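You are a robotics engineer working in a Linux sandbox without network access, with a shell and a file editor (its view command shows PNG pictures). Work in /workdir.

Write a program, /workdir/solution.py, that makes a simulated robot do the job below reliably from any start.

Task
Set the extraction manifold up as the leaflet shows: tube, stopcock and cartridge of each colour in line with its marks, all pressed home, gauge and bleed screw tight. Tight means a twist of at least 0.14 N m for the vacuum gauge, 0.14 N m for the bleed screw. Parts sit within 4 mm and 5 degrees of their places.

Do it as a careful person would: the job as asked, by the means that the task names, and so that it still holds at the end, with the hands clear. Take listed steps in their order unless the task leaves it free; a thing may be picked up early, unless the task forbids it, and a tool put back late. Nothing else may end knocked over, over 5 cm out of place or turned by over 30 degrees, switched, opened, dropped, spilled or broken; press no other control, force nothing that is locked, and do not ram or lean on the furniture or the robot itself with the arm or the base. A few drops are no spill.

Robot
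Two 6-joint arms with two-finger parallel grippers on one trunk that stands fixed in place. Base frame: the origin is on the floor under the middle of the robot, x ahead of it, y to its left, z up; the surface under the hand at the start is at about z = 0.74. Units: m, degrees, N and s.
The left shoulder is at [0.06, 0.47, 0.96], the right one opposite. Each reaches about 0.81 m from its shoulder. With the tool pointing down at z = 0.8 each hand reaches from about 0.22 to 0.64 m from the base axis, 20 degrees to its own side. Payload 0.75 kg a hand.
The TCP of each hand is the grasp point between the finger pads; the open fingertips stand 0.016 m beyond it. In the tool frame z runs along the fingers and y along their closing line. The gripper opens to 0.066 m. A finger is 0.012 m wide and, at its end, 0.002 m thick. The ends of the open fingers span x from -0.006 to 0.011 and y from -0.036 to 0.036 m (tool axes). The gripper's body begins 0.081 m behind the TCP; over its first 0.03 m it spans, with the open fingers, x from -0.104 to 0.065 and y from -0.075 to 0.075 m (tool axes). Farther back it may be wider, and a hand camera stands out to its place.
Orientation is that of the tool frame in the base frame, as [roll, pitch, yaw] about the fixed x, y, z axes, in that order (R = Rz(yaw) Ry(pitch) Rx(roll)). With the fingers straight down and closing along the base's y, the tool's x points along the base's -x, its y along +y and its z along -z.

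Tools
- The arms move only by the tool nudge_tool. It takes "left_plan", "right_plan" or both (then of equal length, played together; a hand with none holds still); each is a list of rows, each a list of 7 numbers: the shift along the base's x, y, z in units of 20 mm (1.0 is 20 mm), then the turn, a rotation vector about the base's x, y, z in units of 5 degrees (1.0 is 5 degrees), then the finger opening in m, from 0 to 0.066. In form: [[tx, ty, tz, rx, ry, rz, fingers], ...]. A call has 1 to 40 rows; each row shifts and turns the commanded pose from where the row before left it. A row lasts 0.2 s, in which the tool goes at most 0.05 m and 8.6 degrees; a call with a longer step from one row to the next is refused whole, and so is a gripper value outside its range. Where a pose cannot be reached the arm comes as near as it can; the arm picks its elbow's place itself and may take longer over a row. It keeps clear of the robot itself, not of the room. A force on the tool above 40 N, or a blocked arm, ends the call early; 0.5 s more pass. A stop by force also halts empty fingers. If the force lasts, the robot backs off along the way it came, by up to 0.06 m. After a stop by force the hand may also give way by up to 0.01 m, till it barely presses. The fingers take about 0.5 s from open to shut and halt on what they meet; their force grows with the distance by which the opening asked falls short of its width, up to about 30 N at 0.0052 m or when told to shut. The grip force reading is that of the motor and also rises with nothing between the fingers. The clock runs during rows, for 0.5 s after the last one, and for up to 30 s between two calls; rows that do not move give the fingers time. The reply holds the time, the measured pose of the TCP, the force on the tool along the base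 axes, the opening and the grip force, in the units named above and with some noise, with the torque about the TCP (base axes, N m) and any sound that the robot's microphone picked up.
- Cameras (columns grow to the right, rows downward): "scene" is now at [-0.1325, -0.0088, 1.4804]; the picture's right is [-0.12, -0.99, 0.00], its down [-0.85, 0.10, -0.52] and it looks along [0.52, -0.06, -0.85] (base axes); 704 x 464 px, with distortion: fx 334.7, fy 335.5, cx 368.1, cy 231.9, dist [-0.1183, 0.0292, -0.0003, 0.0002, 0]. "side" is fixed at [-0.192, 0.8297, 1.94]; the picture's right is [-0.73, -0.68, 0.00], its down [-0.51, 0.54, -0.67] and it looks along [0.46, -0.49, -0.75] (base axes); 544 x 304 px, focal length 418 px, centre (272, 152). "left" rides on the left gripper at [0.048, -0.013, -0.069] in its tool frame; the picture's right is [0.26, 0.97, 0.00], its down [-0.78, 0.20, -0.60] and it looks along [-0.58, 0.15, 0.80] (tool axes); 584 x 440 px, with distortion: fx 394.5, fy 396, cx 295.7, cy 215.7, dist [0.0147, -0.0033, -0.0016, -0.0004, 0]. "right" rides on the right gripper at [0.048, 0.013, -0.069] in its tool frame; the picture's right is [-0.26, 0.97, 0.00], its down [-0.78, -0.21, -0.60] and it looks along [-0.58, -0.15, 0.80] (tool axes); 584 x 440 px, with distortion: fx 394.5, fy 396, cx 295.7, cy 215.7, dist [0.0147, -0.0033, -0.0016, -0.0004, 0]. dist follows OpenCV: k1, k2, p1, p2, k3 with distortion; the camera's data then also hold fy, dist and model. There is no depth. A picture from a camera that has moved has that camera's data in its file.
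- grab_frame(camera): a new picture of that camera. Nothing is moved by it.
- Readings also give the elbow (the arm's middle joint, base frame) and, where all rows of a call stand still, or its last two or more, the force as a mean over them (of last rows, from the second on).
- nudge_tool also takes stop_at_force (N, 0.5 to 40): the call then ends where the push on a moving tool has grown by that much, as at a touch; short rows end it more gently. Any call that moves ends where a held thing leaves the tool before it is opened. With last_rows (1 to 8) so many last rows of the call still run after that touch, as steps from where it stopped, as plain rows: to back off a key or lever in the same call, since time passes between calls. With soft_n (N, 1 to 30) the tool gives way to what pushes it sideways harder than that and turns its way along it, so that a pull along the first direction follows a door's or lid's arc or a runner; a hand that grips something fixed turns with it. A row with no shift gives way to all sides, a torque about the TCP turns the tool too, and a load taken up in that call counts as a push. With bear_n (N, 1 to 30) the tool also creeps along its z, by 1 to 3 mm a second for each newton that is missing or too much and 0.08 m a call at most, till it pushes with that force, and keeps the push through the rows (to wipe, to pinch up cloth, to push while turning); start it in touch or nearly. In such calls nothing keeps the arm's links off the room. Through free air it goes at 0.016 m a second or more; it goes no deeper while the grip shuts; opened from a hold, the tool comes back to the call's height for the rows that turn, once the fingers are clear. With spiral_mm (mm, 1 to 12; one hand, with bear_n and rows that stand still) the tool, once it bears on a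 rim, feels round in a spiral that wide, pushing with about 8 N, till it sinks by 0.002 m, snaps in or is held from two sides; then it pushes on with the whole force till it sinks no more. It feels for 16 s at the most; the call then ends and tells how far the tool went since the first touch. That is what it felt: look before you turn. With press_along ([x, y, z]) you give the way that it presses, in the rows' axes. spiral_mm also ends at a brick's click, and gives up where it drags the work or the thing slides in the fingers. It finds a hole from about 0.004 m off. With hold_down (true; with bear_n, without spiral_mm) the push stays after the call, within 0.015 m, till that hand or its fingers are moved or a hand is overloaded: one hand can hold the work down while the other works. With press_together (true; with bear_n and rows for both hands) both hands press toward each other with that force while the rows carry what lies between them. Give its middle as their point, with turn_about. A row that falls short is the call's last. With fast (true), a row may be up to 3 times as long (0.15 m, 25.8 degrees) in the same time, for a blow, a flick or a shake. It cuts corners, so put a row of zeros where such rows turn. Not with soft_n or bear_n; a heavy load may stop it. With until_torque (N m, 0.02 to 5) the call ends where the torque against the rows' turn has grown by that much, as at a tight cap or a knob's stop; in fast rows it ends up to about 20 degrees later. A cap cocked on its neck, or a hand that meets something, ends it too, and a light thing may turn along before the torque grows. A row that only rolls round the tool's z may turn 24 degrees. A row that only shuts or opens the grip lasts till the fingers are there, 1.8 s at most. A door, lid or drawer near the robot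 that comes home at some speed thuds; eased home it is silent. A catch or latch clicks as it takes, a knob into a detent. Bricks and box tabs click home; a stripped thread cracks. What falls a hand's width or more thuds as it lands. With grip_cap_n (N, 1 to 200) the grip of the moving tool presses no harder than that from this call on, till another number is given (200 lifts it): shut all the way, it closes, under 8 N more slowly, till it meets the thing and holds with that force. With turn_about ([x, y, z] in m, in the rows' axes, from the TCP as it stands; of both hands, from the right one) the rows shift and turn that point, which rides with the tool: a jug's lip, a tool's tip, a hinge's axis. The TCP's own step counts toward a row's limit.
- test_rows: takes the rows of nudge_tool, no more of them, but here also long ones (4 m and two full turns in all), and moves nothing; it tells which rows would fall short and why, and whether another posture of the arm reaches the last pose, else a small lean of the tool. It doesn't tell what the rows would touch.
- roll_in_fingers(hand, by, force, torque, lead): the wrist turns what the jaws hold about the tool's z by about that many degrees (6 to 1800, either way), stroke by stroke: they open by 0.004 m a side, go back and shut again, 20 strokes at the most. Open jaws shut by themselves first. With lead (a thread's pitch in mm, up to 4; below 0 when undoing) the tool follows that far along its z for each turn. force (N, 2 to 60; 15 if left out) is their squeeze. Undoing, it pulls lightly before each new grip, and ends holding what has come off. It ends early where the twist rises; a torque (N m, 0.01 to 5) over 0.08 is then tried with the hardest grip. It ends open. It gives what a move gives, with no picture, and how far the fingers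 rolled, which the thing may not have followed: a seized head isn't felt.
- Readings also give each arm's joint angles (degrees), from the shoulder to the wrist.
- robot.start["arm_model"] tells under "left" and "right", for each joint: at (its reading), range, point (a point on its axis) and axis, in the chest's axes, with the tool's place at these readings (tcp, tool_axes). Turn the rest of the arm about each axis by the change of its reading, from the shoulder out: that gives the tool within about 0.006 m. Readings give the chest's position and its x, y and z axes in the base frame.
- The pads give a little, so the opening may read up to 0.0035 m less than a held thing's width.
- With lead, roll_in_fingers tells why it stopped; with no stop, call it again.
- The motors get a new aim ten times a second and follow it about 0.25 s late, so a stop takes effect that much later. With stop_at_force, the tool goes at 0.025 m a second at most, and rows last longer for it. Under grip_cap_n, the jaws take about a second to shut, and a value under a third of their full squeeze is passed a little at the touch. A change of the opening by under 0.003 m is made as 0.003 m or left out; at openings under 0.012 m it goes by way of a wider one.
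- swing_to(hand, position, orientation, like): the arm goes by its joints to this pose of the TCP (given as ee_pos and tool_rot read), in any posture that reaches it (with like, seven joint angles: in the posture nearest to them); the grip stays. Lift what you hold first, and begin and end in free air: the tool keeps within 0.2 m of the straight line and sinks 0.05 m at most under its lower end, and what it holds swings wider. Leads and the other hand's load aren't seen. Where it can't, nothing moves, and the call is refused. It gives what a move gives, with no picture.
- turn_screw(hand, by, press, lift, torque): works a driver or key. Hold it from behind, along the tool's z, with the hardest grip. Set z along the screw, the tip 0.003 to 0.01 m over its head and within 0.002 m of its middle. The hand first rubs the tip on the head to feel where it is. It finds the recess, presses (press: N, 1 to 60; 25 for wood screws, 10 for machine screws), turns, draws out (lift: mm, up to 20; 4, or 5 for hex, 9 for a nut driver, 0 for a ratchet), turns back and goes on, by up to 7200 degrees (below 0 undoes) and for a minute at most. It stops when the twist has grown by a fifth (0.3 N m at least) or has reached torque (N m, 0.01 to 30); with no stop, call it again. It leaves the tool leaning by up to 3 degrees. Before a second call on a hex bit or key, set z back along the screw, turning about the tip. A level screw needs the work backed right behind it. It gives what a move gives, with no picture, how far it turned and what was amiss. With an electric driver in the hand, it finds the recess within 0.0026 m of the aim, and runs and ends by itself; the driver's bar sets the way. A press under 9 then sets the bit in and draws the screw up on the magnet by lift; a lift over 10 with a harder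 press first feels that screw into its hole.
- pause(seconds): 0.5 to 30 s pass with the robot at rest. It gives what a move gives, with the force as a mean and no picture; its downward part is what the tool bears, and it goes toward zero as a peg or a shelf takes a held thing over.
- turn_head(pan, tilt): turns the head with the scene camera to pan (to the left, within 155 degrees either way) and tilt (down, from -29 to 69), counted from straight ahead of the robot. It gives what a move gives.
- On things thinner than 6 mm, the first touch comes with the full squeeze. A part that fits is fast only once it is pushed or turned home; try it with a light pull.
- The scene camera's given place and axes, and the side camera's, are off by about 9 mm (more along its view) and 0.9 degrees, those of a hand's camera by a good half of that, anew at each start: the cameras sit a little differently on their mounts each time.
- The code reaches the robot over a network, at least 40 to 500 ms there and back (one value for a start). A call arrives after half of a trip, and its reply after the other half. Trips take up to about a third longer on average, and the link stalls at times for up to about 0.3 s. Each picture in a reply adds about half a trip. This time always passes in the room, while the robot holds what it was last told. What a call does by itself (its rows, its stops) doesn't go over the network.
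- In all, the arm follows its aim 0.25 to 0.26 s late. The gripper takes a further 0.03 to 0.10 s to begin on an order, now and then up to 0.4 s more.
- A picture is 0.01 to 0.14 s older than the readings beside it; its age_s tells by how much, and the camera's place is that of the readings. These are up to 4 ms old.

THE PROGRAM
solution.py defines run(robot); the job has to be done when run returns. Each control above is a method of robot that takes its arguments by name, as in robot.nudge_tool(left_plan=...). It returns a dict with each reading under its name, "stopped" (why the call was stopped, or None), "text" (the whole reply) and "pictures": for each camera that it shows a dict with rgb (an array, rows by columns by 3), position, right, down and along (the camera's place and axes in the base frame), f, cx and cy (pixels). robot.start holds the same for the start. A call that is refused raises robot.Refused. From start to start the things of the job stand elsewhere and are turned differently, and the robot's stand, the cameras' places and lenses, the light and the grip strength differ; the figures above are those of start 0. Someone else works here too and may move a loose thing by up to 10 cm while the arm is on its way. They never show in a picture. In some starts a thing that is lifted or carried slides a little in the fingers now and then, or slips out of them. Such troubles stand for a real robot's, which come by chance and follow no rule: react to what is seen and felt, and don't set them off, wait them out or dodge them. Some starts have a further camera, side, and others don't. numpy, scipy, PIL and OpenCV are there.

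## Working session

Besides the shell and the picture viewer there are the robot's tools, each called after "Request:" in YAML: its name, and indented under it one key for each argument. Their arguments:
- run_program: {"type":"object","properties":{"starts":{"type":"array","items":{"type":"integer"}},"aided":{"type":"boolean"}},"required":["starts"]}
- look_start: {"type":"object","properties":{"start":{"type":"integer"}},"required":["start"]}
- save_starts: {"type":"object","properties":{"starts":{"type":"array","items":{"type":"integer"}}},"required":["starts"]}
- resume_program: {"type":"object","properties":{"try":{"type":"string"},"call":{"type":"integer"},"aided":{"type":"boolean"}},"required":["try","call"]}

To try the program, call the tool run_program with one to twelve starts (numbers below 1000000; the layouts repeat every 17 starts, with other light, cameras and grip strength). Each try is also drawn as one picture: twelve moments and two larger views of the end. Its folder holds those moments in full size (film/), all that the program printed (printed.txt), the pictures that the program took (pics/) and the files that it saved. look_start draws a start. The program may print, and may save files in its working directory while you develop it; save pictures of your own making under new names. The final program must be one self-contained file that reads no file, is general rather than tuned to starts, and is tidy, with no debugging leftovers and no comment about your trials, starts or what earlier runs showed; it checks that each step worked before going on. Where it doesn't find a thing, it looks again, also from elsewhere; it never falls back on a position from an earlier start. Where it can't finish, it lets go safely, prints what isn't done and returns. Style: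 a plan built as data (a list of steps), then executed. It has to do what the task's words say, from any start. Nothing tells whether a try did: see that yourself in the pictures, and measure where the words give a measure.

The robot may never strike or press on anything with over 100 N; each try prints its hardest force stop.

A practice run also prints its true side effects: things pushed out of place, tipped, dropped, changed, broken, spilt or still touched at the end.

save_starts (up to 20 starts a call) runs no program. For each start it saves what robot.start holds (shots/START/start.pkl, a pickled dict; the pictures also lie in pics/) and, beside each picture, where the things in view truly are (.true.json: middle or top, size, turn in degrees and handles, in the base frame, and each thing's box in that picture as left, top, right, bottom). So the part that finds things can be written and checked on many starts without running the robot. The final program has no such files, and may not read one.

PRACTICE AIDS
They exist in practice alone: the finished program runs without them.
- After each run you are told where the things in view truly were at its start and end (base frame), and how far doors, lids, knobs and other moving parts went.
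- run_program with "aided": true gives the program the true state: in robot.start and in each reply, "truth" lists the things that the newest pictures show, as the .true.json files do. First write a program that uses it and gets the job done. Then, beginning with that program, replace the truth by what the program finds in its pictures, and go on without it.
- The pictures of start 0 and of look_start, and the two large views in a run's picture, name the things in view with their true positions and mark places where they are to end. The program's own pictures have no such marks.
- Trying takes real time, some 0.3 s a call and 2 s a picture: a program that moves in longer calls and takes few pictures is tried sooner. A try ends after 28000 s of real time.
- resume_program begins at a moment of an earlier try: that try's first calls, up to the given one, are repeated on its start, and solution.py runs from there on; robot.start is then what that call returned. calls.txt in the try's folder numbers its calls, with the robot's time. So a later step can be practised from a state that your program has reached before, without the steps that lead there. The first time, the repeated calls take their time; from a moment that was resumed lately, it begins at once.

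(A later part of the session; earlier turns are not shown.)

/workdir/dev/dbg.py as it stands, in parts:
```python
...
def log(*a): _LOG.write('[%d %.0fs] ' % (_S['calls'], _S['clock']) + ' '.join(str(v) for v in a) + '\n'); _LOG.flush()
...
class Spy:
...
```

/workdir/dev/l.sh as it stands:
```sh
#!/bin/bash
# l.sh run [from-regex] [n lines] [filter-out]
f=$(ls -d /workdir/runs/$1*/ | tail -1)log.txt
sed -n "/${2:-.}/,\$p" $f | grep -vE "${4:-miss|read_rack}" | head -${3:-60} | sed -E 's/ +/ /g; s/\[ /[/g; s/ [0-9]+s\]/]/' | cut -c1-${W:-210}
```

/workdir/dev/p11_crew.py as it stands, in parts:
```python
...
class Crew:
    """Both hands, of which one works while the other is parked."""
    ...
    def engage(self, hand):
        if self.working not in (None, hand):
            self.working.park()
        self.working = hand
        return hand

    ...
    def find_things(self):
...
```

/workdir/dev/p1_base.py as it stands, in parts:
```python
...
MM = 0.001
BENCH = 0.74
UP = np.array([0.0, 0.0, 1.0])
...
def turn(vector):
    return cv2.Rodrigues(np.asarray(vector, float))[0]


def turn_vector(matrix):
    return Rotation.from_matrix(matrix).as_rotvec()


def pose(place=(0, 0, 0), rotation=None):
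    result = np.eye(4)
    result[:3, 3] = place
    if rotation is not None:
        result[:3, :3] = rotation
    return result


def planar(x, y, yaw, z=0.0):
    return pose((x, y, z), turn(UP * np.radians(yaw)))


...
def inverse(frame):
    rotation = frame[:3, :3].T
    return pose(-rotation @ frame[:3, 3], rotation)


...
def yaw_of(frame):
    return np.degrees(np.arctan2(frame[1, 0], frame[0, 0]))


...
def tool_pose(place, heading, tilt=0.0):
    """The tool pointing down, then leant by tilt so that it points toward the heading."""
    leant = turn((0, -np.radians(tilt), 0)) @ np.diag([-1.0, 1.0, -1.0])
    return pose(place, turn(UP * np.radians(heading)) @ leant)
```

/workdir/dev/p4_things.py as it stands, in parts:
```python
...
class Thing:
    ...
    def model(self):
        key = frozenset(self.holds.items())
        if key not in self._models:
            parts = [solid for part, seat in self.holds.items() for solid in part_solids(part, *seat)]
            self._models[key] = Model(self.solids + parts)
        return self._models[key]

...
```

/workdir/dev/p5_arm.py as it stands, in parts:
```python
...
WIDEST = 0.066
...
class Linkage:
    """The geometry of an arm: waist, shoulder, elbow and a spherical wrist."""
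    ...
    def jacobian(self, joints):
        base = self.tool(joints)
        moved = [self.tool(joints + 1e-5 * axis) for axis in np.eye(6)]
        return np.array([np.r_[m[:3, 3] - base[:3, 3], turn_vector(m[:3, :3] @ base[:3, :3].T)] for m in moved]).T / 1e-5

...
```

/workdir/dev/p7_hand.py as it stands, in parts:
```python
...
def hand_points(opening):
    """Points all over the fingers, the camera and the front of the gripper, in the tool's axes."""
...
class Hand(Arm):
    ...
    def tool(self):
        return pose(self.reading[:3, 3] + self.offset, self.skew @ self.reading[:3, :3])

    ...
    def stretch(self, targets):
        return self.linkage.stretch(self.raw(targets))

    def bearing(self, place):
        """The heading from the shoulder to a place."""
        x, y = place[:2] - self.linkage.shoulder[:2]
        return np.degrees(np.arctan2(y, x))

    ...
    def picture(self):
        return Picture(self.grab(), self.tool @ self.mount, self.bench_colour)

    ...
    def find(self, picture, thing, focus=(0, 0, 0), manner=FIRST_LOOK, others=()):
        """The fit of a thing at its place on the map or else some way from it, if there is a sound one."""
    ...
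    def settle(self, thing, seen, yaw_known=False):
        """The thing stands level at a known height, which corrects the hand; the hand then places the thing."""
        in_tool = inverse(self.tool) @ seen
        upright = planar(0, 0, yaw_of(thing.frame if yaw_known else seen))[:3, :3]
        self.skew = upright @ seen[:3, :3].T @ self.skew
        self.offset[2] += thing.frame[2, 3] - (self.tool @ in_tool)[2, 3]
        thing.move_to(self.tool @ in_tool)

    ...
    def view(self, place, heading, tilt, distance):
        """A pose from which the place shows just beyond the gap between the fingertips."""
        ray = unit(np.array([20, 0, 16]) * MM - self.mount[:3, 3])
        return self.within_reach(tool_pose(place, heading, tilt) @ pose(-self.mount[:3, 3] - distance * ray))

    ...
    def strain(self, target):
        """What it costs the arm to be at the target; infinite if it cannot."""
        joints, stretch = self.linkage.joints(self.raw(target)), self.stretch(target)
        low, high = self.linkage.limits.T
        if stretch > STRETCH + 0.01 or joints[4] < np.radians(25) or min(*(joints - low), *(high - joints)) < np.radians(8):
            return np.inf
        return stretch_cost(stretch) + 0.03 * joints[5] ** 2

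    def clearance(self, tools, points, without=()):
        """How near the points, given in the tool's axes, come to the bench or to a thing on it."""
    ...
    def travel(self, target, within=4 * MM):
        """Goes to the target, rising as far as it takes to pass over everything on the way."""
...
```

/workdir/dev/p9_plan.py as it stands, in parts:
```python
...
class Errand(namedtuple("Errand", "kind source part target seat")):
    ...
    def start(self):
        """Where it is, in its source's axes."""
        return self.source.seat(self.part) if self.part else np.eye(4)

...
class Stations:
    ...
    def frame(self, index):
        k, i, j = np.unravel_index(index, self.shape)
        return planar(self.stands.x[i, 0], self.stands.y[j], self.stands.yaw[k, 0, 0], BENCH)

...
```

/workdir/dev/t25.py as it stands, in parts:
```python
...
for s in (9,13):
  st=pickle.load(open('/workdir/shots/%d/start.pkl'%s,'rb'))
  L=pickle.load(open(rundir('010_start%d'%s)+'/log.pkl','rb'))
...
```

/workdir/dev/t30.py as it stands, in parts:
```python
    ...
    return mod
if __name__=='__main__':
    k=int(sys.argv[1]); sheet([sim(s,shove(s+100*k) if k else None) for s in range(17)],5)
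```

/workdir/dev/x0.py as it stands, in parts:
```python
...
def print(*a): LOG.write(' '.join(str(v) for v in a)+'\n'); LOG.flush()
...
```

```bash
cd /workdir/dev; cat p10_fitter.py p11_crew.py dbg.py drun.py
```

```text
# ----------------------------------------------------------------------------------------------
# Fetching and fitting
# ----------------------------------------------------------------------------------------------

# One way to do an errand: the thing's pose in its source's and its target's axes, and the tool's in its own.
Choice = namedtuple("Choice", "cost hand errand start seat grip")
PRESSES = (6, 11, 16, 20, 24, 28, 32)
# How the carrier and the lid are threaded into the tank, one corner first and then along its walls: how far
# that corner keeps from the end and from the side and how high it is over the rim (mm), then roll and pitch.
THREADING = ((8, 5, 12, 12, 3.5), (8, 5, -8, 12, 3.5), (-6, 5, -8, 12, 3.5), (-5, 5, -8, 12, 0),
             (-4, -2, -8, 12, 0), (-3, -1, -10, 0, 0), (0, 0, -18, 0, 0))
CARRIER_DROP = 20 * MM


def threading(ends, sides):
    """The poses of the carrier or lid on its way in, about the pose in which it meets the rim."""
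    corner = np.array([132.5 * ends, 31.5 * sides, 0]) * MM
    return [pose(corner + np.array([-ends * x, -sides * y, z]) * MM,
                 turn(np.radians([-sides * roll, ends * pitch, 0]))) @ pose(-corner) for x, y, z, roll, pitch in THREADING]


class Fitter(Hand):
    """A hand that takes things from their places and fits them."""

    def best_turn(self, errand, thing, place, grip, rise):
        """What it costs to hold the errand's thing at a place on another, and that place turned as is best."""
        handling, points = HANDLING[errand.kind], hand_points(HANDLING[errand.kind].opening * MM)
        best = (np.inf, place)
        for angle in (0,) if handling.headings else range(0, 360, 15):
            turned = place @ planar(0, 0, angle)
            tool = thing.frame @ turned @ grip
            cost = max(self.strain(tool), self.strain(lift(rise) @ tool))
            if cost < best[0] and errand.part:
                cost += 0.6 * ramp(self.clearance([tool, lift(0.02) @ tool], points), 6 * MM, -2 * MM) ** 2
            best = min(best, (cost, turned), key=lambda option: option[0])
        return best

    def choose(self, errand):
        """The best way for this hand to do an errand."""
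        choices, start = [], errand.start
        with errand.source.lacking(errand.part):
            for grip, awkward in grips_for(errand.kind):
                fetch, turned = self.best_turn(errand, errand.source, start, grip, 0.04)
                fit, seat = self.best_turn(errand, errand.target, errand.seat, grip, errand.entry + HOVER / 2)
                choices.append(Choice(awkward + fetch + fit, self, errand, turned, seat, grip))
        return min(choices, key=lambda choice: choice.cost)

    def approach(self, thing, goal, focus, heights, point):
        """Comes down toward the pose goal() by the given heights over it, with a look at the thing from each."""
        self.travel(self.within_reach(lift(heights[0]) @ goal()))
        self.look(thing, focus, FIRST_LOOK)
        for height, within in zip(heights[1:], (4 * MM, 1.3 * MM)):
            for attempt in range(5):
                self.go(lift(height) @ goal(), within=within, step=10 * MM, point=point)
                self.look(thing, focus)
                if self.miss(self.raw(lift(height) @ goal()), point) < within * (1 + 0.3 * attempt):
                    break
            else:
                raise Trouble(f"the {self.side} hand does not get into line with the {thing.name}")

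    def close_on(self, name, width):
        self.grip(0)
        if abs(self.width + 1.5 * MM - width * MM) > 3 * MM:
            raise Trouble(f"the {name} is not between the fingers")

    def rise(self, height=0.05):
        self.go(self.within_reach(lift(height) @ self.tool), step=10 * MM, within=12 * MM)

    def fetch(self, choice):
        errand, source, handling = choice.errand, choice.errand.source, HANDLING[choice.errand.kind]
        focus = apply(choice.start @ choice.grip, PAD)
        self.opening = handling.opening * MM
        self.approach(source, lambda: source.frame @ choice.start @ choice.grip, focus, (0.065, 0.035, 0), PAD)
        grip = inverse(source.frame @ choice.start) @ self.tool
        self.close_on(errand.name, handling.width)
        if errand.part:
            model = Model(part_solids(errand.part))
            del source.holds[errand.part]
        else:
            model, source.frame = source.model, None
        self.load = Load(model, inverse(grip), inverse(grip)); self.held = errand.kind
        self.rise()
        self.regard_load(self.picture())

    def let_go(self, opening):
        self.grip(opening)
        self.load = None
        self.rise()

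    def lower(self, target):
        """Goes gently down to a pose that something may keep it from; returns how far above it the tool stays."""
        self.glide(self.raw(target), step=5 * MM, free=False)
        return self.tool[2, 3] - target[2, 3]

    def insert(self, choice):
        """Lowers the part in the hand into its hole, and presses it home if it is a push fit."""
        errand, target = choice.errand, choice.errand.target

        def goal():
            return target.frame @ choice.seat @ inverse(self.load.grip)

        mouth = choice.seat[:3, 3] + UP * errand.entry
        self.approach(target, goal, mouth, errand.entry + np.array([HOVER, 15 * MM, 4 * MM]), self.load.grip[:3, 3])
        def err(tag): log(tag, fmt(inverse(target.frame @ choice.seat) @ self.tool @ self.load.grip), 'grip', fmt(inverse(self.load.grip))); rel(target.name, errand.name.replace(' tube', ' collection'))
        err('over')
        self.lower(lift(max(errand.entry - 12 * MM, 0)) @ goal())
        self.look(target, mouth); err('in')
        if errand.kind == "tube":
            self.lower(goal())
        elif errand.kind in BANDS:
            log('SNAP', self.press(*PRESSES))
        else:
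            self.press(4)
        self.look(target, mouth); err('home')
        target.holds[errand.part] = tuple(choice.seat[[0, 2], 3] / MM)
        self.let_go(HANDLING[errand.kind].opening * MM)
        self.check_part(target, errand.part)
        rel(target.name, errand.name.replace(' tube', ' collection'))

    def check_part(self, thing, part):
        picture, seat = self.picture(), thing.seat(part)
        with thing.lacking(part):
            fit = self.find(picture, thing, seat[:3, 3], NEXT_LOOK)
            if not fit:
                raise Lost(thing)
            self.settle(thing, fit.frame)
            picture.frame = self.tool @ self.mount
            fit = Fit(picture, Model(part_solids(part)), self.scene(None), thing.frame @ seat, (1, 1, 6, 2, 2, 8), searches=(32, 12, 6, 4))
        log('CHECK', part, fmt(inverse(thing.frame @ seat) @ fit.frame))

    def tighten(self, lid, part):
        errand = Errand(part.kind, lid, part, lid, lid.seat(part))
        handling = HANDLING[part.kind]
        grip = tool_pose(UP * (handling.height + 4) * MM, 0)
        with lid.lacking(part):
            cost, seat = self.best_turn(errand, lid, errand.seat, grip, 0.02)
        self.opening = handling.opening * MM
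        self.approach(lid, lambda: lid.frame @ seat @ grip, apply(seat, UP * 0.03), (0.06, 0.03, 0), PAD)
        for _ in range(3):
            reply = self.note(self.robot.roll_in_fingers(hand=self.side, by=1440, force=20, torque=0.25, lead=1.5))
            self.forget_aim()
            self.check_part(lid, part)
            break
        self.opening = handling.opening * MM
        self.rise()
        self.check_part(lid, part)

    def limb(self, tool):
        """Points along the gripper and the forearm."""
        body, wrist = apply(tool, [-UP * 0.09, -UP * self.linkage.hand])
        return np.vstack([np.linspace(body, wrist, 4), np.linspace(wrist, self.linkage.shoulder + UP * 0.25, 8)])

    def viewpoints(self, thing, height, distances, shunned=None):
        """Poses from which all of a thing shows, the best first; they keep away from the shunned points."""
        place, rated = thing.frame[:3, 3] + UP * height, []
        for swing, tilt, distance in product(range(-60, 61, 20), (30, 20, 10), distances):
            heading = self.bearing(place) + swing
            view = self.view(place, heading, tilt, distance)
            cost = self.strain(view) + abs(swing) / 250 - tilt / 100 + distance
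            cost += 0.4 * np.cos(np.radians(heading - yaw_of(thing.frame))) ** 2
            if shunned is not None and cdist(self.limb(view), shunned).min() < 0.25:
                continue
            if np.isfinite(cost):
                rated.append((cost, heading, view))
        while rated:
            _, heading, view = min(rated, key=lambda rating: rating[0])
            rated = [rating for rating in rated if abs(rating[1] - heading) > 1]
            yield view

    def watch(self, holder, tank):
        """From where it is, sees how the other hand's load stands to the tank, and corrects that hand
        by it. Tells whether it saw both."""
        picture, (model, grip, _) = self.picture(), holder.load
        grasp = fingers(holder.width)
        load = Fit(picture, model, self.scene(None) + [(grasp, holder.tool)], holder.tool @ grip, **FAR_LOOK)
        others = [(model, load.frame), (grasp, load.frame @ inverse(grip))]
        fit = sound(load) and self.find(picture, tank, UP * TANK_RIM * MM, FAR_LOOK, others)
        if fit:
            holder.settle(tank, holder.tool @ grip @ inverse(load.frame) @ fit.frame)
            log('rel', fmt(inverse(fit.frame) @ load.frame)); rel('tank', holder.held)
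        return bool(fit)

    def inspect(self, thing):
        """Places a thing anew on the map, from a view of all of it."""
        for view in islice(self.viewpoints(thing, 0.04, (0.3, 0.34)), 3):
            self.travel(view, within=10 * MM)
            fit = self.find(self.picture(), thing)
            if fit:
                return self.settle(thing, fit.frame)
        raise Lost(thing)

    def shift_tank(self, tank, wall, frames):
        """Takes the open tank by a wall and carries it, just off the bench, through the frames."""
        frames = [tank.frame] + frames[1:]
        grips = [held_at((wall.x, wall.y, WALL_HEIGHT), wall.heading, tilt) for tilt in np.linspace(0, wall.tilt, 5)]
        grip = min(grips, key=lambda grip: 0.1 * (1 + grip[2, 2]) / 0.25 + max(
            stretch_cost(self.stretch(lift(0.02) @ frame @ grip)) for frame in frames))
        self.opening = 26 * MM
        self.travel(self.within_reach(lift(0.06) @ tank.frame @ grip))
        marker = tank.stack[-1]
        fit = Fit(self.picture(), marker.model, self.scene(marker.model), marker.frame, **FIRST_LOOK); truth('tank')
        if fit.support < 0.5:
            raise Lost(marker)
        self.settle(marker, fit.frame)
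        self.go(lift(0.025) @ tank.frame @ grip, step=10 * MM, within=3 * MM)
        self.go(tank.frame @ grip, step=10 * MM)
        self.close_on("tank's wall", 6.5)
        self.glide(*self.raw([lift(0.02) @ frame @ grip for frame in frames]), step=10 * MM, free=False)
        log('carried', fmt(inverse(frames[-1] @ grip) @ self.tool)); self.picture(); truth('tank')
        self.lower(frames[-1] @ grip)
        self.glide(self.reading, free=False)
        tank.move_to(self.tool @ inverse(grip))
        self.let_go(22 * MM)
        log('goal', fmt(frames[-1]))
        self.inspect(tank.stack[-1]); log('tank', fmt(tank.frame)); truth('tank')
# ----------------------------------------------------------------------------------------------
# The job
# ----------------------------------------------------------------------------------------------

PHASES = (("carrier",), ("tube",), ("lid", "gauge", "bleed screw", "stopcock", "cartridge"))


class Crew:
    """Both hands, of which one works while the other is parked."""

    def __init__(self, robot):
        self.robot, self.bench = robot, Bench(robot)
        self.hands = [Fitter(robot, side, self.bench) for side in ("left", "right")]
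        self.working = None

    def engage(self, hand):
        if self.working not in (None, hand):
            self.working.park()
        self.working = hand
        return hand

    def nearest(self, thing):
        return self.engage(min(self.hands, key=lambda hand: hand.stretch(tool_pose(thing.frame[:3, 3], 0))))

    def find_things(self):
        bench = self.bench
        for hand in self.hands:
            hand.park()
        self.robot.turn_head(pan=0, tilt=45)
        bench.survey()
        for thing in sorted([*bench.racks, bench.lid, bench.carrier, bench.tank], key=lambda t: t.frame[1, 3]):
            if thing in bench.racks:
                inspect_rack(self.nearest(thing), thing)
            else:
                self.nearest(thing).inspect(thing)
        for t in bench.things: log(t.name, fmt(t.frame))

    def bring_tank(self, first):
        """Moves the tank to where the hands reach it for a phase, and for as many as can be of those after it."""
        tank = self.bench.tank
        for _ in range(8):
            errands = errands_for(self.bench)
            phases = [[errand for kind in phase for errand in errands[kind]] for phase in PHASES[first:]]
            turned, move = Stations(self.bench, self.hands).next_move(phases)
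            if turned:
                tank.frame = tank.frame @ planar(0, 0, 180)
            if not move:
                return
            hand, wall, frames = move
            log('MOVE', hand.side, wall, fmt(frames[0]), fmt(frames[-1]))
            self.engage(hand).shift_tank(tank, wall, frames)
        raise Trouble("the tank does not get to where the hands reach it")

    def fit(self, kind):
        """Fetches and fits all things of a kind, those for the far seats first."""
        while errands_for(self.bench)[kind]:
            checkpoint(self)
            errands = errands_for(self.bench)[kind]
            shoulder = self.hands[int(errands[0].source.frame[1, 3] < 0)].linkage.shoulder
            errand = max(errands, key=lambda e: np.linalg.norm((e.target.frame @ e.seat)[:3, 3] - shoulder))
            choice = min((hand.choose(errand) for hand in self.hands), key=lambda choice: choice.cost)
            log('=====', errand.name, choice.hand.side, 'cost %.2f' % choice.cost, 'tilt %.0f' % (180 - lean_of(choice.grip)), 'turns %.0f %.0f' % (yaw_of(choice.start), yaw_of(choice.seat)))
            if not np.isfinite(choice.cost):
                raise Trouble(f"no hand reaches both the {errand.name} and its seat")
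            hand = self.engage(choice.hand)
            hand.fetch(choice)
            if errand.part:
                hand.insert(choice)
            else:
                self.put_in_tank(choice)

    def put_in_tank(self, choice):
        """One hand threads the carrier or the lid into the tank, which it hides from that hand's camera.
        The other hand watches."""
        holder, errand = choice.hand, choice.errand
        watcher = self.hands[1 - self.hands.index(holder)]
        thing, tank = errand.source, errand.target

        def at(change):
            return tank.frame @ lift(errand.entry) @ choice.seat @ change @ inverse(holder.load.grip)

        def watch():
            holder.regard_load(holder.picture())
            while not (watcher.watching and watcher.watch(holder, tank)):
                view = next(views, None)
                if view is None:
                    raise Lost(tank)
                watcher.travel(view, within=10 * MM)
                watcher.watching = True

        way = min((threading(*corner) for corner in product((1, -1), repeat=2)), key=lambda way: holder.stretch(at(way[0])))
        watcher.watching, watcher.opening = False, WIDEST
        views = watcher.viewpoints(tank, 0.13, (0.36, 0.4, 0.45), np.vstack([holder.limb(at(step)) for step in way]))
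        holder.travel(holder.within_reach(at(lift(0.04))))
        watch()
        holder.go(at(lift(0.015) @ way[0]), step=15 * MM, within=4 * MM)
        watch()
        holder.go(at(way[0]), step=8 * MM, within=2 * MM)
        holder.glide(*holder.raw([at(step) for step in way[1:]]), step=4 * MM, free=False)
        watch()
        holder.lower(at(lift((CARRIER_DROP if errand.kind == "carrier" else 0) - errand.entry)))
        watch()
        if errand.kind == "lid":
            holder.press(6, 12)
        thing.frame, thing.stack = tank.frame @ choice.seat, tank.stack
        tank.stack.append(thing)
        holder.let_go(holder.width + 6 * MM)
        holder.look(thing, manner=FIRST_LOOK); rel('tank', thing.name)
        watcher.park()

    def tighten(self, part):
        lid = self.bench.lid
        place = tool_pose(apply(lid.frame @ lid.seat(part), UP * 0.03), 0)
        self.engage(min(self.hands, key=lambda hand: hand.stretch(place))).tighten(lid, part)

    def finish(self):
        self.engage(None)


PLAN = [
    ("find the things", Crew.find_things),
    ("bring the tank within reach for the carrier", Crew.bring_tank, 0),
    ("set the carrier into the tank", Crew.fit, "carrier"),
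    ("bring the tank within reach for the tubes", Crew.bring_tank, 1),
    ("put the tubes into the carrier", Crew.fit, "tube"),
    ("bring the tank within reach for the lid and its parts", Crew.bring_tank, 2),
    ("put the lid on", Crew.fit, "lid"),
    ("set the gauge into its thread", Crew.fit, "gauge"),
    ("tighten the gauge", Crew.tighten, GAUGE),
    ("set the bleed screw into its thread", Crew.fit, "bleed screw"),
    ("tighten the bleed screw", Crew.tighten, BLEED),
    ("press the stopcocks home", Crew.fit, "stopcock"),
    ("press the cartridges home", Crew.fit, "cartridge"),
    ("take the hands away", Crew.finish),
]
import pickle as _pk, time as _time, os as _os, sys as _sys
np.set_printoptions(precision=3, suppress=True, linewidth=200)
_LOG = open('log.txt', 'w'); _REC = []; _S = {'n': 0, 'calls': 0, 'clock': 0.0}
def log(*a): _LOG.write('[%d %.0fs] ' % (_S['calls'], _S['clock']) + ' '.join(str(v) for v in a) + '\n'); _LOG.flush()
def rec(tag, r): _REC.append((tag, r))
def save(): _pk.dump(_REC, open('log.pkl', 'wb'))
def fmt(f): return '(%.1f %.1f %.1f|%.1f %.1f %.1f)' % (*f[:3, 3] * 1e3, *np.degrees(turn_vector(f[:3, :3])))
def _who():
    f, o = _sys._getframe(2), []
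    while f and len(o) < 4:
        if f.f_code.co_name[0] not in '<_' and f.f_code.co_name not in ('send', 'glide', 'reach', 'run'): o.append(f.f_code.co_name)
        f = f.f_back
    return '<'.join(o)
_fit0 = Fit.__init__
def _fit(self, picture, model, others, guess, *a, **k):
    _fit0(self, picture, model, others, guess, *a, **k)
    if not hasattr(picture, 'n'): _S['n'] += 1; picture.n = _S['n']; picture.drawn = []
    m = self.matches; who = _who()
    log('   fit p%d %s s%.2f w%.2f d%.2f n%d ch' % (picture.n, who, self.support, self.weakest, self.doubt * 1e3, m.count), (self.change[:3] * 1e3).round(1), np.degrees(self.change[3:]).round(1))
    if 'read_rack' in who and self.support < 0.75: return
    e, q = self._nearest(m.predict(self.frame), 1.0)
    picture.drawn.append((picture.project(apply(self.frame, m.points)), e, q))
    im = np.clip(picture.colours * picture.bench * (170 / picture.bench.mean()), 0, 255).astype('uint8')
    for px, e, q in picture.drawn:
        for p, ee, qq in zip(px, e, q):
            cv2.circle(im, tuple(int(v) for v in np.clip(p, -99, 999) * 16), 12, (0, 255, 0) if abs(ee) < 1.5 and qq > 0.12 else (255, 0, 0) if qq > 0.12 else (0, 200, 255), -1, cv2.LINE_AA, 4)
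    im = np.ascontiguousarray(im[::-1, ::-1, ::-1]); cv2.putText(im, 'p%d c%d %s' % (picture.n, _S['calls'], who), (4, 14), 0, 0.42, (0, 255, 255), 1, cv2.LINE_AA)
    cv2.imwrite('p%03d.jpg' % picture.n, im, [1, 88])
Fit.__init__ = _fit
class Spy:
    def __init__(self, robot): self._r = robot
    def __getattr__(self, name):
        f = getattr(self._r, name)
        if name in ('start', 'Refused'): return f
        def call(*a, **k):
            r = f(*a, **k); _S['calls'] += 1; _S['clock'] = r.get('clock', _S['clock']); _S['last'] = r
            if name != 'grab_frame':
                h = 'left' if 'left_plan' in k or k.get('hand') == 'left' else 'right'; rows = k.get(h + '_plan', [])
                o = {x: v for x, v in k.items() if not x.endswith('plan')}
                extra = [l[:150] for l in dict.fromkeys(r['text'].split('\n')) if not l.startswith(('left_', 'right_', 'clock', 'chest', 'head', 'left joints', 'right joints', 'stops so far'))]
                log('   ', name[:5], h[0], len(rows), _who(), o or '', 'F', np.array(r[h + '_contact_force']), 'w%.1f' % (r[h + '_grip_width'] * 1e3), 'z%.1f' % (r[h + '_ee_pos'][2] * 1e3), *extra)
            return r
        return call
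_glide0 = Arm.glide
def _glide(self, *t, **k):
    r = _glide0(self, *t, **k); e = self.reading[:3, 3] - t[-1][:3, 3]
    log('      miss', (e * 1e3).round(1), np.degrees(turn_vector(self.reading[:3, :3] @ t[-1][:3, :3].T)).round(1), *(('sag', np.degrees(self.sag).round(2), 'play', np.degrees(self.play).round(2)) if _S.get('kf') else ()))
    return r
Arm.glide = _glide
def truth(*names):
    for t in _S['last'].get('truth', []):
        if any(n in t['name'] for n in names): log('   TRUE', t['name'], *[t.get(k) for k in ('centre', 'yaw', 'tilt', 'foot_top_z')])

def rel(a, b):
    T = [[t for t in _S['last'].get('truth', []) if n in t['name']] for n in (a, b)]
    if T[0] and T[1]:
        p, q = T[0][0], T[1][0]; f = planar(*p['centre'][:2], p['yaw'], BENCH)
        log('   TRUE', b, 'in', a, (apply(inverse(f), q['centre']) * 1e3).round(1), 'yaw', wrap(q['yaw'] - p['yaw']), 'tilts', p.get('tilt'), q.get('tilt'), 'foot', q['foot_top_z'], 'base', p['centre'], p['yaw'])
    else: log('   TRUE unseen', a, b)

_settle0 = Hand.settle
def _settle(self, thing, seen, *a, **k):
    rec(_who(), dict(side=self.side, reading=self.reading, joints=self.joints, in_tool=inverse(self.tool) @ seen, name=thing.name, z=thing.frame[2, 3], holds={tuple(p): v for p, v in thing.holds.items()}, truth=_S['last'].get('truth'), load=bool(self.load), mount=self.mount)); save()
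    return _settle0(self, thing, seen, *a, **k)
Hand.settle = _settle
class _P(_pk.Pickler):
    def persistent_id(self, o):
        if isinstance(o, Spy): return 'robot'
        if isinstance(o, type) and globals().get(o.__name__) is o: return o.__name__
def checkpoint(crew):
    _P(open('ck%d.pkl' % _S['calls'], 'wb')).dump((crew, dict(_S, last={})))
    log('CK', _S['calls'], 'step', _S['step'])
def run(robot):
    robot = Spy(robot); first = 0
    if RESUME:
        class U(_pk.Unpickler):
            def persistent_load(self, p): return robot if p == 'robot' else globals()[p]
        crew, s = U(open(RESUME, 'rb')).load(); _S.update(s); first = s['step']
    else: crew = Crew(robot)
    for i, (words, step, *args) in list(enumerate(PLAN))[first:LAST]:
        _S['step'] = i; log('######', i, words); checkpoint(crew)
        try: step(crew, *args)
        except Exception:
            import traceback; log('CRASH', ' / '.join(l.strip() for l in traceback.format_exc().split('\n') if l.startswith('  File') or not l.startswith(' ')).replace('File "solution.py", line', '')); print('failed in', words); return
```

View /workdir/start0/pics/000_scene.png

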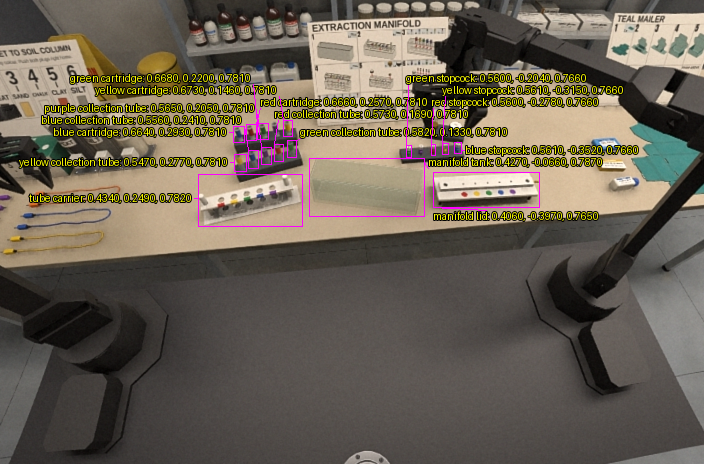

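```bash
cd /workdir/dev; ls /workdir/runs; W=170 ./l.sh 022 'CK 72' 40 'read_rack'; cat m.py ed.py mk.sh
```

```text
002_start2
003_start0
004_start0
005_start0
006_start0
007_start3
008_start3
009_start0
009_start1
009_start2
009_start3
009_start4
009_start5
009_start6
009_start7
009_start8
010_start10
010_start11
010_start12
010_start13
010_start14
010_start15
010_start16
010_start9
011_start13
012_start13
013_start13
014_start0
015_start0
016_start15
017_start15
018_start15
019_start0
020_start0
021_start0
021_start2
021_start3
021_start4
021_start5
021_start7
022_start2
[72] CK 72 step 3
[72] ###### 4 put the tubes into the carrier
[72] CK 72 step 4
[72] CK 72 step 4
[72] ===== purple tube left cost 0.23 tilt 24 turns 0 0
[73] nudge l 21 go<travel<approach<fetch F [8.8 -4.4 -2.6] w25.3 z892.1
[73] miss [4.7 -2.8 6.9] [-0.2 -1.1 0.1]
[74] nudge l 3 go<travel<approach<fetch F [0.1 -0.8 4.4] w25.3 z884.4
[74] miss [-1.9 0. -0.8] [-0.2 0.4 -0.1]
[75] fit p29 find<look<approach<fetch s0.43 w0.10 d2.76 n140 ch [8.3 -13.1 -7.8] [0.4 0.7 1.9]
[75] fit p29 find<look<approach<fetch s0.12 w0.03 d5.85 n164 ch [-4. 14.8 0.2] [0.4 -0. -0.3]
[75] fit p29 find<look<approach<fetch s0.19 w0.02 d3.73 n248 ch [-1.6 6.1 1.5] [-0.6 1.6 -11.2]
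[75] fit p29 find<look<approach<fetch s0.28 w0.12 d5.31 n104 ch [11.1 -2.2 4.1] [-0.9 0.6 1.1]
[75] CRASH Traceback (most recent call last): / 1847, in run / 1689, in fit / 1479, in fetch / 1457, in approach / 1073, in look / <run_path>.Lost: the tube rack was not 
# m.py run cols scale n n n ... : montage of overlay pictures -> /tmp/a.png
from dv import *
d=rundir(sys.argv[1]); sc=float(sys.argv[3])
sheet([cv2.resize(cv2.imread(d+'/p%03d.jpg'%int(n))[...,::-1],None,fx=sc,fy=sc,interpolation=cv2.INTER_AREA) for n in sys.argv[4:]],int(sys.argv[2]))
def sub(fn,a,b,n=1):
    s=open('/workdir/dev/'+fn).read(); assert a in s,(fn,a); open('/workdir/dev/'+fn,'w').write(s.replace(a,b) if n==0 else s.replace(a,b,n))
def cut(fn,a,b,new):
    s=open('/workdir/dev/'+fn).read(); i=s.index(a); j=s.index(b,i) if b else len(s); open('/workdir/dev/'+fn,'w').write(s[:i]+new+s[j:])
#!/bin/bash
# mk.sh parts... -> solution.py
cd /workdir/dev; python - "$@" <<'P'
import sys
open('/workdir/solution.py','w').write('\n\n\n'.join(open(p).read().strip('\n') for p in sys.argv[1:])+'\n')
P
python -m py_compile /workdir/solution.py
```

```bash
cd /workdir/dev; cat > e40.py <<'E'
def run(robot):
    robot = Spy(robot); _S['step'] = 0
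    crew = Crew(robot)
    try:
        crew.find_things()
        rng = np.random.default_rng(1); b = crew.bench
        for hand in crew.hands:
            crew.engage(hand)
            things = [t for t in (b.lid, b.carrier, *b.racks) if hand.stretch(tool_pose(t.frame[:3, 3] + UP * 0.12, hand.bearing(t.frame[:3, 3]), 30)) < 1.02]
            for k in range(18):
                t = things[k % len(things)]
                for _ in range(50):
                    place = t.frame[:3, 3] + UP * 0.04
                    v = hand.view(place, hand.bearing(place) + rng.uniform(-110, 110), rng.uniform(-10, 35), rng.uniform(0.2, 0.28))
                    if np.isfinite(hand.strain(v)) and hand.clearance([v], hand_points(WIDEST)) > 0.04: break
                else: continue
                hand.travel(v, within=15 * MM)
                fit = hand.find(hand.picture(), t)
                if fit and fit.support > 0.6:
                    keep = hand.skew, hand.offset.copy(), t.frame
                    hand.settle(t, fit.frame)
                    hand.skew, hand.offset, t.frame = keep
    except Exception:
        import traceback; log('CRASH', traceback.format_exc()); print('crash')
E
./mk.sh p1_base.py p2_solids.py p3_vision.py p4_things.py p5_arm.py p6_bench.py p7_hand.py p8_racks.py p9_plan.py p10_fitter.py p11_crew.py dbg.py e40.py
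```

```text
(no output)
```

Request:
run_program:
  starts: [0,2,4,5,9]
  aided: true

```text
start 0: the program ran to its end; ended at 310 s after 98 calls; force stops 0; side effects: none; picture: runs/023_start0/film.png
truly, at the start (base frame, m): manifold tank middle [0.427, -0.066, 0.787], turned -105.0 degrees; tube carrier middle [0.434, 0.249, 0.782], turned -80.0 degrees; manifold lid middle [0.406, -0.397, 0.765], turned -91.0 degrees; red collection tube middle [0.573, 0.169, 0.781], turned -76.0 degrees; yellow collection tube middle [0.547, 0.277, 0.781], turned -76.0 degrees; green collection tube middle [0.582, 0.133, 0.781], turned -76.0 degrees; blue collection tube middle [0.556, 0.241, 0.781], turned -76.0 degrees; purple collection tube middle [0.565, 0.205, 0.781], turned -76.0 degrees; red stopcock middle [0.56, -0.278, 0.766], turned -90.0 degrees; red cartridge middle [0.666, 0.257, 0.781], turned -86.0 degrees; yellow stopcock middle [0.561, -0.315, 0.766], turned -90.0 degrees; yellow cartridge middle [0.673, 0.146, 0.781], turned -86.0 degrees; green stopcock middle [0.56, -0.204, 0.766], turned -90.0 degrees; green cartridge middle [0.668, 0.22, 0.781], turned -86.0 degrees; blue stopcock middle [0.561, -0.352, 0.766], turned -90.0 degrees; blue cartridge middle [0.664, 0.293, 0.781], turned -86.0 degrees
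truly, at the end (base frame, m): manifold tank middle [0.427, -0.066, 0.787], turned -105.0 degrees; tube carrier middle [0.434, 0.249, 0.782], turned -80.0 degrees; manifold lid middle [0.406, -0.397, 0.765], turned -91.0 degrees; red collection tube middle [0.573, 0.169, 0.781], turned -76.0 degrees; yellow collection tube middle [0.547, 0.277, 0.781], turned -76.0 degrees; green collection tube middle [0.582, 0.133, 0.781], turned -76.0 degrees; blue collection tube middle [0.556, 0.241, 0.781], turned -76.0 degrees; purple collection tube middle [0.565, 0.205, 0.781], turned -76.0 degrees; red stopcock middle [0.56, -0.278, 0.766], turned -90.0 degrees; red cartridge middle [0.666, 0.257, 0.781], turned -86.0 degrees; yellow stopcock middle [0.561, -0.315, 0.766], turned -90.0 degrees; yellow cartridge middle [0.673, 0.146, 0.781], turned -86.0 degrees; green stopcock middle [0.56, -0.204, 0.766], turned -90.0 degrees; green cartridge middle [0.668, 0.22, 0.781], turned -86.0 degrees; blue stopcock middle [0.561, -0.352, 0.766], turned -90.0 degrees; blue cartridge middle [0.664, 0.293, 0.781], turned -86.0 degrees

start 2: the program ran to its end; ended at 337 s after 102 calls; force stops 0; side effects: none; picture: runs/023_start2/film.png
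truly, at the start (base frame, m): manifold tank middle [0.387, -0.079, 0.787], turned -160.0 degrees; tube carrier middle [0.265, 0.291, 0.782], turned -86.0 degrees; manifold lid middle [0.296, -0.337, 0.765], turned -88.0 degrees; red collection tube middle [0.42, 0.253, 0.781], turned -63.0 degrees; yellow collection tube middle [0.37, 0.352, 0.781], turned -63.0 degrees; green collection tube middle [0.436, 0.22, 0.781], turned -63.0 degrees; blue collection tube middle [0.386, 0.319, 0.781], turned -63.0 degrees; purple collection tube middle [0.403, 0.286, 0.781], turned -63.0 degrees; red stopcock middle [0.41, -0.357, 0.766], turned -96.0 degrees; red cartridge middle [0.515, 0.328, 0.781], turned -87.0 degrees; yellow stopcock middle [0.405, -0.394, 0.766], turned -96.0 degrees; yellow cartridge middle [0.521, 0.217, 0.781], turned -87.0 degrees; green stopcock middle [0.418, -0.284, 0.766], turned -96.0 degrees; green cartridge middle [0.517, 0.291, 0.781], turned -87.0 degrees; blue stopcock middle [0.401, -0.431, 0.766], turned -96.0 degrees; blue cartridge middle [0.513, 0.365, 0.781], turned -87.0 degrees
truly, at the end (base frame, m): manifold tank middle [0.387, -0.079, 0.787], turned -160.0 degrees; tube carrier middle [0.265, 0.291, 0.782], turned -86.0 degrees; manifold lid middle [0.296, -0.337, 0.765], turned -88.0 degrees; red collection tube middle [0.42, 0.253, 0.781], turned -63.0 degrees; yellow collection tube middle [0.37, 0.352, 0.781], turned -63.0 degrees; green collection tube middle [0.436, 0.22, 0.781], turned -63.0 degrees; blue collection tube middle [0.386, 0.319, 0.781], turned -63.0 degrees; purple collection tube middle [0.403, 0.286, 0.781], turned -63.0 degrees; red stopcock middle [0.41, -0.357, 0.766], turned -96.0 degrees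; red cartridge middle [0.515, 0.328, 0.781], turned -87.0 degrees; yellow stopcock middle [0.405, -0.394, 0.766], turned -96.0 degrees; yellow cartridge middle [0.521, 0.217, 0.781], turned -87.0 degrees; green stopcock middle [0.418, -0.284, 0.766], turned -96.0 degrees; green cartridge middle [0.517, 0.291, 0.781], turned -87.0 degrees; blue stopcock middle [0.401, -0.431, 0.766], turned -96.0 degrees; blue cartridge middle [0.513, 0.365, 0.781], turned -87.0 degrees

start 4: the program ran to its end; ended at 333 s after 99 calls; force stops 0; side effects: none; picture: runs/023_start4/film.png
truly, at the start (base frame, m): manifold tank middle [0.464, -0.133, 0.787], turned -93.0 degrees; tube carrier middle [0.326, 0.245, 0.782], turned -97.0 degrees; manifold lid middle [0.302, -0.445, 0.765], turned -96.0 degrees; red collection tube middle [0.435, 0.142, 0.781], turned -85.0 degrees; yellow collection tube middle [0.424, 0.253, 0.781], turned -85.0 degrees; green collection tube middle [0.438, 0.105, 0.781], turned -85.0 degrees; blue collection tube middle [0.428, 0.216, 0.781], turned -85.0 degrees; purple collection tube middle [0.431, 0.179, 0.781], turned -85.0 degrees; red stopcock middle [0.434, -0.413, 0.766], turned -95.0 degrees; red cartridge middle [0.532, 0.189, 0.781], turned -105.0 degrees; yellow stopcock middle [0.431, -0.45, 0.766], turned -95.0 degrees; yellow cartridge middle [0.503, 0.082, 0.781], turned -105.0 degrees; green stopcock middle [0.44, -0.339, 0.766], turned -95.0 degrees; green cartridge middle [0.523, 0.154, 0.781], turned -105.0 degrees; blue stopcock middle [0.428, -0.486, 0.766], turned -95.0 degrees; blue cartridge middle [0.542, 0.225, 0.781], turned -105.0 degrees
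truly, at the end (base frame, m): manifold tank middle [0.464, -0.133, 0.787], turned -93.0 degrees; tube carrier middle [0.326, 0.245, 0.782], turned -97.0 degrees; manifold lid middle [0.302, -0.445, 0.765], turned -96.0 degrees; red collection tube middle [0.435, 0.142, 0.781], turned -85.0 degrees; yellow collection tube middle [0.424, 0.253, 0.781], turned -85.0 degrees; green collection tube middle [0.438, 0.105, 0.781], turned -85.0 degrees; blue collection tube middle [0.428, 0.216, 0.781], turned -85.0 degrees; purple collection tube middle [0.431, 0.179, 0.781], turned -85.0 degrees; red stopcock middle [0.434, -0.413, 0.766], turned -95.0 degrees; red cartridge middle [0.532, 0.189, 0.781], turned -105.0 degrees; yellow stopcock middle [0.431, -0.45, 0.766], turned -95.0 degrees; yellow cartridge middle [0.503, 0.082, 0.781], turned -105.0 degrees; green stopcock middle [0.44, -0.339, 0.766], turned -95.0 degrees; green cartridge middle [0.523, 0.154, 0.781], turned -105.0 degrees; blue stopcock middle [0.428, -0.486, 0.766], turned -95.0 degrees; blue cartridge middle [0.542, 0.225, 0.781], turned -105.0 degrees

start 5: the program ran to its end; ended at 299 s after 98 calls; force stops 0; side effects: none; picture: runs/023_start5/film.png
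truly, at the start (base frame, m): manifold tank middle [0.524, -0.037, 0.787], turned 7.0 degrees; tube carrier middle [0.383, 0.399, 0.782], turned 87.0 degrees; manifold lid middle [0.374, -0.279, 0.765], turned -89.0 degrees; red collection tube middle [0.486, 0.253, 0.781], turned -82.0 degrees; yellow collection tube middle [0.47, 0.363, 0.781], turned -82.0 degrees; green collection tube middle [0.491, 0.216, 0.781], turned -82.0 degrees; blue collection tube middle [0.475, 0.326, 0.781], turned -82.0 degrees; purple collection tube middle [0.48, 0.289, 0.781], turned -82.0 degrees; red stopcock middle [0.516, -0.275, 0.766], turned -96.0 degrees; red cartridge middle [0.658, 0.359, 0.781], turned -89.0 degrees; yellow stopcock middle [0.512, -0.312, 0.766], turned -96.0 degrees; yellow cartridge middle [0.66, 0.248, 0.781], turned -89.0 degrees; green stopcock middle [0.524, -0.201, 0.766], turned -96.0 degrees; green cartridge middle [0.659, 0.322, 0.781], turned -89.0 degrees; blue stopcock middle [0.508, -0.348, 0.766], turned -96.0 degrees; blue cartridge middle [0.658, 0.396, 0.781], turned -89.0 degrees
truly, at the end (base frame, m): manifold tank middle [0.524, -0.037, 0.787], turned 7.0 degrees; tube carrier middle [0.383, 0.399, 0.782], turned 87.0 degrees; manifold lid middle [0.374, -0.279, 0.765], turned -89.0 degrees; red collection tube middle [0.486, 0.253, 0.781], turned -82.0 degrees; yellow collection tube middle [0.47, 0.363, 0.781], turned -82.0 degrees; green collection tube middle [0.491, 0.216, 0.781], turned -82.0 degrees; blue collection tube middle [0.475, 0.326, 0.781], turned -82.0 degrees; purple collection tube middle [0.48, 0.289, 0.781], turned -82.0 degrees; red stopcock middle [0.516, -0.275, 0.766], turned -96.0 degrees; red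 cartridge middle [0.658, 0.359, 0.781], turned -89.0 degrees; yellow stopcock middle [0.512, -0.312, 0.766], turned -96.0 degrees; yellow cartridge middle [0.66, 0.248, 0.781], turned -89.0 degrees; green stopcock middle [0.524, -0.201, 0.766], turned -96.0 degrees; green cartridge middle [0.659, 0.322, 0.781], turned -89.0 degrees; blue stopcock middle [0.508, -0.348, 0.766], turned -96.0 degrees; blue cartridge middle [0.658, 0.396, 0.781], turned -89.0 degrees

start 9: the program ran to its end; ended at 324 s after 107 calls; force stops 0; side effects: none; picture: runs/023_start9/film.png
truly, at the start (base frame, m): manifold tank middle [0.428, -0.029, 0.787], turned -113.0 degrees; tube carrier middle [0.254, 0.256, 0.782], turned -90.0 degrees; manifold lid middle [0.245, -0.306, 0.765], turned -93.0 degrees; red collection tube middle [0.333, 0.25, 0.781], turned -96.0 degrees; yellow collection tube middle [0.345, 0.361, 0.781], turned -96.0 degrees; green collection tube middle [0.329, 0.214, 0.781], turned -96.0 degrees; blue collection tube middle [0.341, 0.324, 0.781], turned -96.0 degrees; purple collection tube middle [0.337, 0.287, 0.781], turned -96.0 degrees; red stopcock middle [0.353, -0.287, 0.766], turned -88.0 degrees; red cartridge middle [0.432, 0.294, 0.781], turned -100.0 degrees; yellow stopcock middle [0.354, -0.324, 0.766], turned -88.0 degrees; yellow cartridge middle [0.413, 0.185, 0.781], turned -100.0 degrees; green stopcock middle [0.35, -0.213, 0.766], turned -88.0 degrees; green cartridge middle [0.425, 0.257, 0.781], turned -100.0 degrees; blue stopcock middle [0.355, -0.361, 0.766], turned -88.0 degrees; blue cartridge middle [0.438, 0.33, 0.781], turned -100.0 degrees
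truly, at the end (base frame, m): manifold tank middle [0.428, -0.029, 0.787], turned -113.0 degrees; tube carrier middle [0.254, 0.256, 0.782], turned -90.0 degrees; manifold lid middle [0.245, -0.306, 0.765], turned -93.0 degrees; red collection tube middle [0.333, 0.25, 0.781], turned -96.0 degrees; yellow collection tube middle [0.345, 0.361, 0.781], turned -96.0 degrees; green collection tube middle [0.329, 0.214, 0.781], turned -96.0 degrees; blue collection tube middle [0.341, 0.324, 0.781], turned -96.0 degrees; purple collection tube middle [0.337, 0.287, 0.781], turned -96.0 degrees; red stopcock middle [0.353, -0.287, 0.766], turned -88.0 degrees; red cartridge middle [0.432, 0.294, 0.781], turned -100.0 degrees; yellow stopcock middle [0.354, -0.324, 0.766], turned -88.0 degrees; yellow cartridge middle [0.413, 0.185, 0.781], turned -100.0 degrees; green stopcock middle [0.35, -0.213, 0.766], turned -88.0 degrees; green cartridge middle [0.425, 0.257, 0.781], turned -100.0 degrees; blue stopcock middle [0.355, -0.361, 0.766], turned -88.0 degrees; blue cartridge middle [0.438, 0.33, 0.781], turned -100.0 degrees
```

```bash
cd /workdir/dev; cat dv.py; cat > t40.py <<'E'
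from dv import *
import pickle
from scipy.optimize import least_squares
np.set_printoptions(precision=2,suppress=True,linewidth=200)
def load(s):
    R=pickle.load(open('/workdir/runs/023_start%d/log.pkl'%s,'rb'))
    st=pickle.load(open('/workdir/shots/%d/start.pkl'%s,'rb'))
    return [r for w,r in R], {h:Linkage(st,h) for h in ('left','right')}
def grav(q,L):
    # unit gravity moments of a mass at the elbow, wrist, tool about each joint
    J=L.jacobian(q)
    return J[2]
def solve(R,L,model,side,show=False):
    R=[r for r in R if r['side']==side and r['name']!='tank']
    names=sorted({r['name'] for r in R}); L=L[side]
    G=[grav(r['joints'],L) for r in R]
    x0=[]
    for n in names:
        r=[r for r in R if r['name']==n][0]; f=r['reading']@r['in_tool']; x0+=[f[0,3],f[1,3],np.radians(yaw_of(f))]
    sig=np.r_[np.radians([2]*6)*model['q'],np.radians([2]*3)*model['tr'],np.array([.005]*3)*model['tt'],np.radians([3]*6)*model['g']/np.array([.5,.5,.5,.2,.2,.2]),np.array([.005])*model['z'],np.radians([1]*2)*model['b'],[0.01*model['s']]*6]
    n=len(sig)
    def res(x):
        p=x[:n]*sig; out=[]
        for r,g in zip(R,G):
            q=r['joints']; 
            q2=q+p[:6]+p[12:18]*g+p[21:27]*q
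            T=L.tool(q2)@inverse(L.tool(q))@r['reading']@pose(p[9:12],turn(p[6:9]))
            B=pose(L.shoulder)@pose((0,0,p[18]),turn([p[19],p[20],0]))@pose(-L.shoulder)
            f=B@T@r['in_tool']; k=n+3*names.index(r['name'])
            d=inverse(planar(x[k],x[k+1],np.degrees(x[k+2]),BENCH))@f
            out.append(np.r_[d[:3,3]/MM,np.degrees(turn_vector(d[:3,:3]))*3])
        return np.r_[np.ravel(out),x[:n]]
    s=least_squares(res,np.r_[np.zeros(n),x0],x_scale=np.r_[np.ones(n),[.001,.001,.01]*len(names)],loss='soft_l1',f_scale=3)
    e=res(s.x)[:-n].reshape(-1,6); e[:,3:]/=3; p=s.x[:n]*sig
    print(side[0],len(R),'rms',np.sqrt((e**2).mean(0)),'q',np.degrees(p[:6]),*(('tr',np.degrees(p[6:9]),'tt',p[9:12]*1e3) if model['tr'] else ()),*(('g',np.degrees(p[12:18]*np.array([.5,.5,.5,.2,.2,.2]))) if model['g'] else ()),'z %.1f'%(p[18]*1e3),*(('s',p[21:27]*100) if model['s'] else ()))
    if show:
        for r,ee in zip(R,e): print(r['name'],np.degrees(r['joints']).round(),ee)
    return s
if __name__=='__main__':
  for m in ('q z','q z tr tt','q z tr tt g'):
    print(m); model={k:float(k in m.split()) for k in 'q tr tt g z b s'.split()}
    for s in (0,2,4,5,9):
        R,L=load(s)
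        for side in ('left','right'): solve(R,L,model,side)
E
ls /workdir/shots | head -30 | tr '\n' ' '; grep -c CRASH /workdir/runs/023*/log.txt; python t40.py
```

```text
import pickle,glob,json,sys,time,numpy as np,cv2
from PIL import Image
np.set_printoptions(precision=3,suppress=True,linewidth=180)
def load(*parts,g=None):
    for p in parts: exec(compile(open('/workdir/dev/'+p).read(),p,'exec'),g)
def rundir(n): return sorted(glob.glob('/workdir/runs/%s*'%n))[-1]
def pics(n):
    out={}
    for t,r in pickle.load(open(rundir(n)+'/log.pkl','rb')):
        for c,p in r.get('pictures',{}).items(): out[t]=(c,p,r)
    return out
def overlay(pic,fits,sc=1,flip=True,tag=''):
    im=np.clip(pic.colours*pic.bench*(170/pic.bench.mean()),0,255).astype('uint8'); im=cv2.resize(im,None,fx=sc,fy=sc,interpolation=cv2.INTER_CUBIC)
    for ft in fits:
        m,f=ft.matches,ft.frame
        px=pic.project(m.points@f[:3,:3].T+f[:3,3]); e,qq=ft._nearest(m.predict(f),1.0)
        for p,ee,q in zip(px,e,qq):
            c=(0,255,0) if abs(ee)<1.5 and q>0.12 else ((255,0,0) if q>0.12 else (0,200,255))
            cv2.circle(im,tuple(int(v) for v in ((p+0.5)*sc-0.5)*16),int(12*sc**.5),c,-1,cv2.LINE_AA,4)
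    if flip: im=np.ascontiguousarray(im[::-1,::-1])
    cv2.putText(im,tag,(4,16),0,0.5,(255,255,0),1,cv2.LINE_AA)
    return im
def sheet(ims,cols,fn='/tmp/a.png'):
    h=max(i.shape[0] for i in ims);w=max(i.shape[1] for i in ims); M=np.zeros((h*((len(ims)+cols-1)//cols),w*cols,3),'uint8')
    for i,im in enumerate(ims): M[(i//cols)*h:(i//cols)*h+im.shape[0],(i%cols)*w:(i%cols)*w+im.shape[1]]=im
    Image.fromarray(M).save(fn)
0 1 10 11 12 13 14 15 16 2 3 4 5 6 7 8 9 /workdir/runs/023_start0/log.txt:0
/workdir/runs/023_start2/log.txt:0
/workdir/runs/023_start4/log.txt:0
/workdir/runs/023_start5/log.txt:0
/workdir/runs/023_start9/log.txt:0
q zTraceback (most recent call last):
  File "/workdir/dev/t40.py", line 43, in <module>
    R,L=load(s)
        ~~~~^^^
  File "/workdir/dev/t40.py", line 8, in load
    return [r for w,r in R], {h:Linkage(st,h) for h in ('left','right')}
                                ^^^^^^^
NameError: name 'Linkage' is not defined
```

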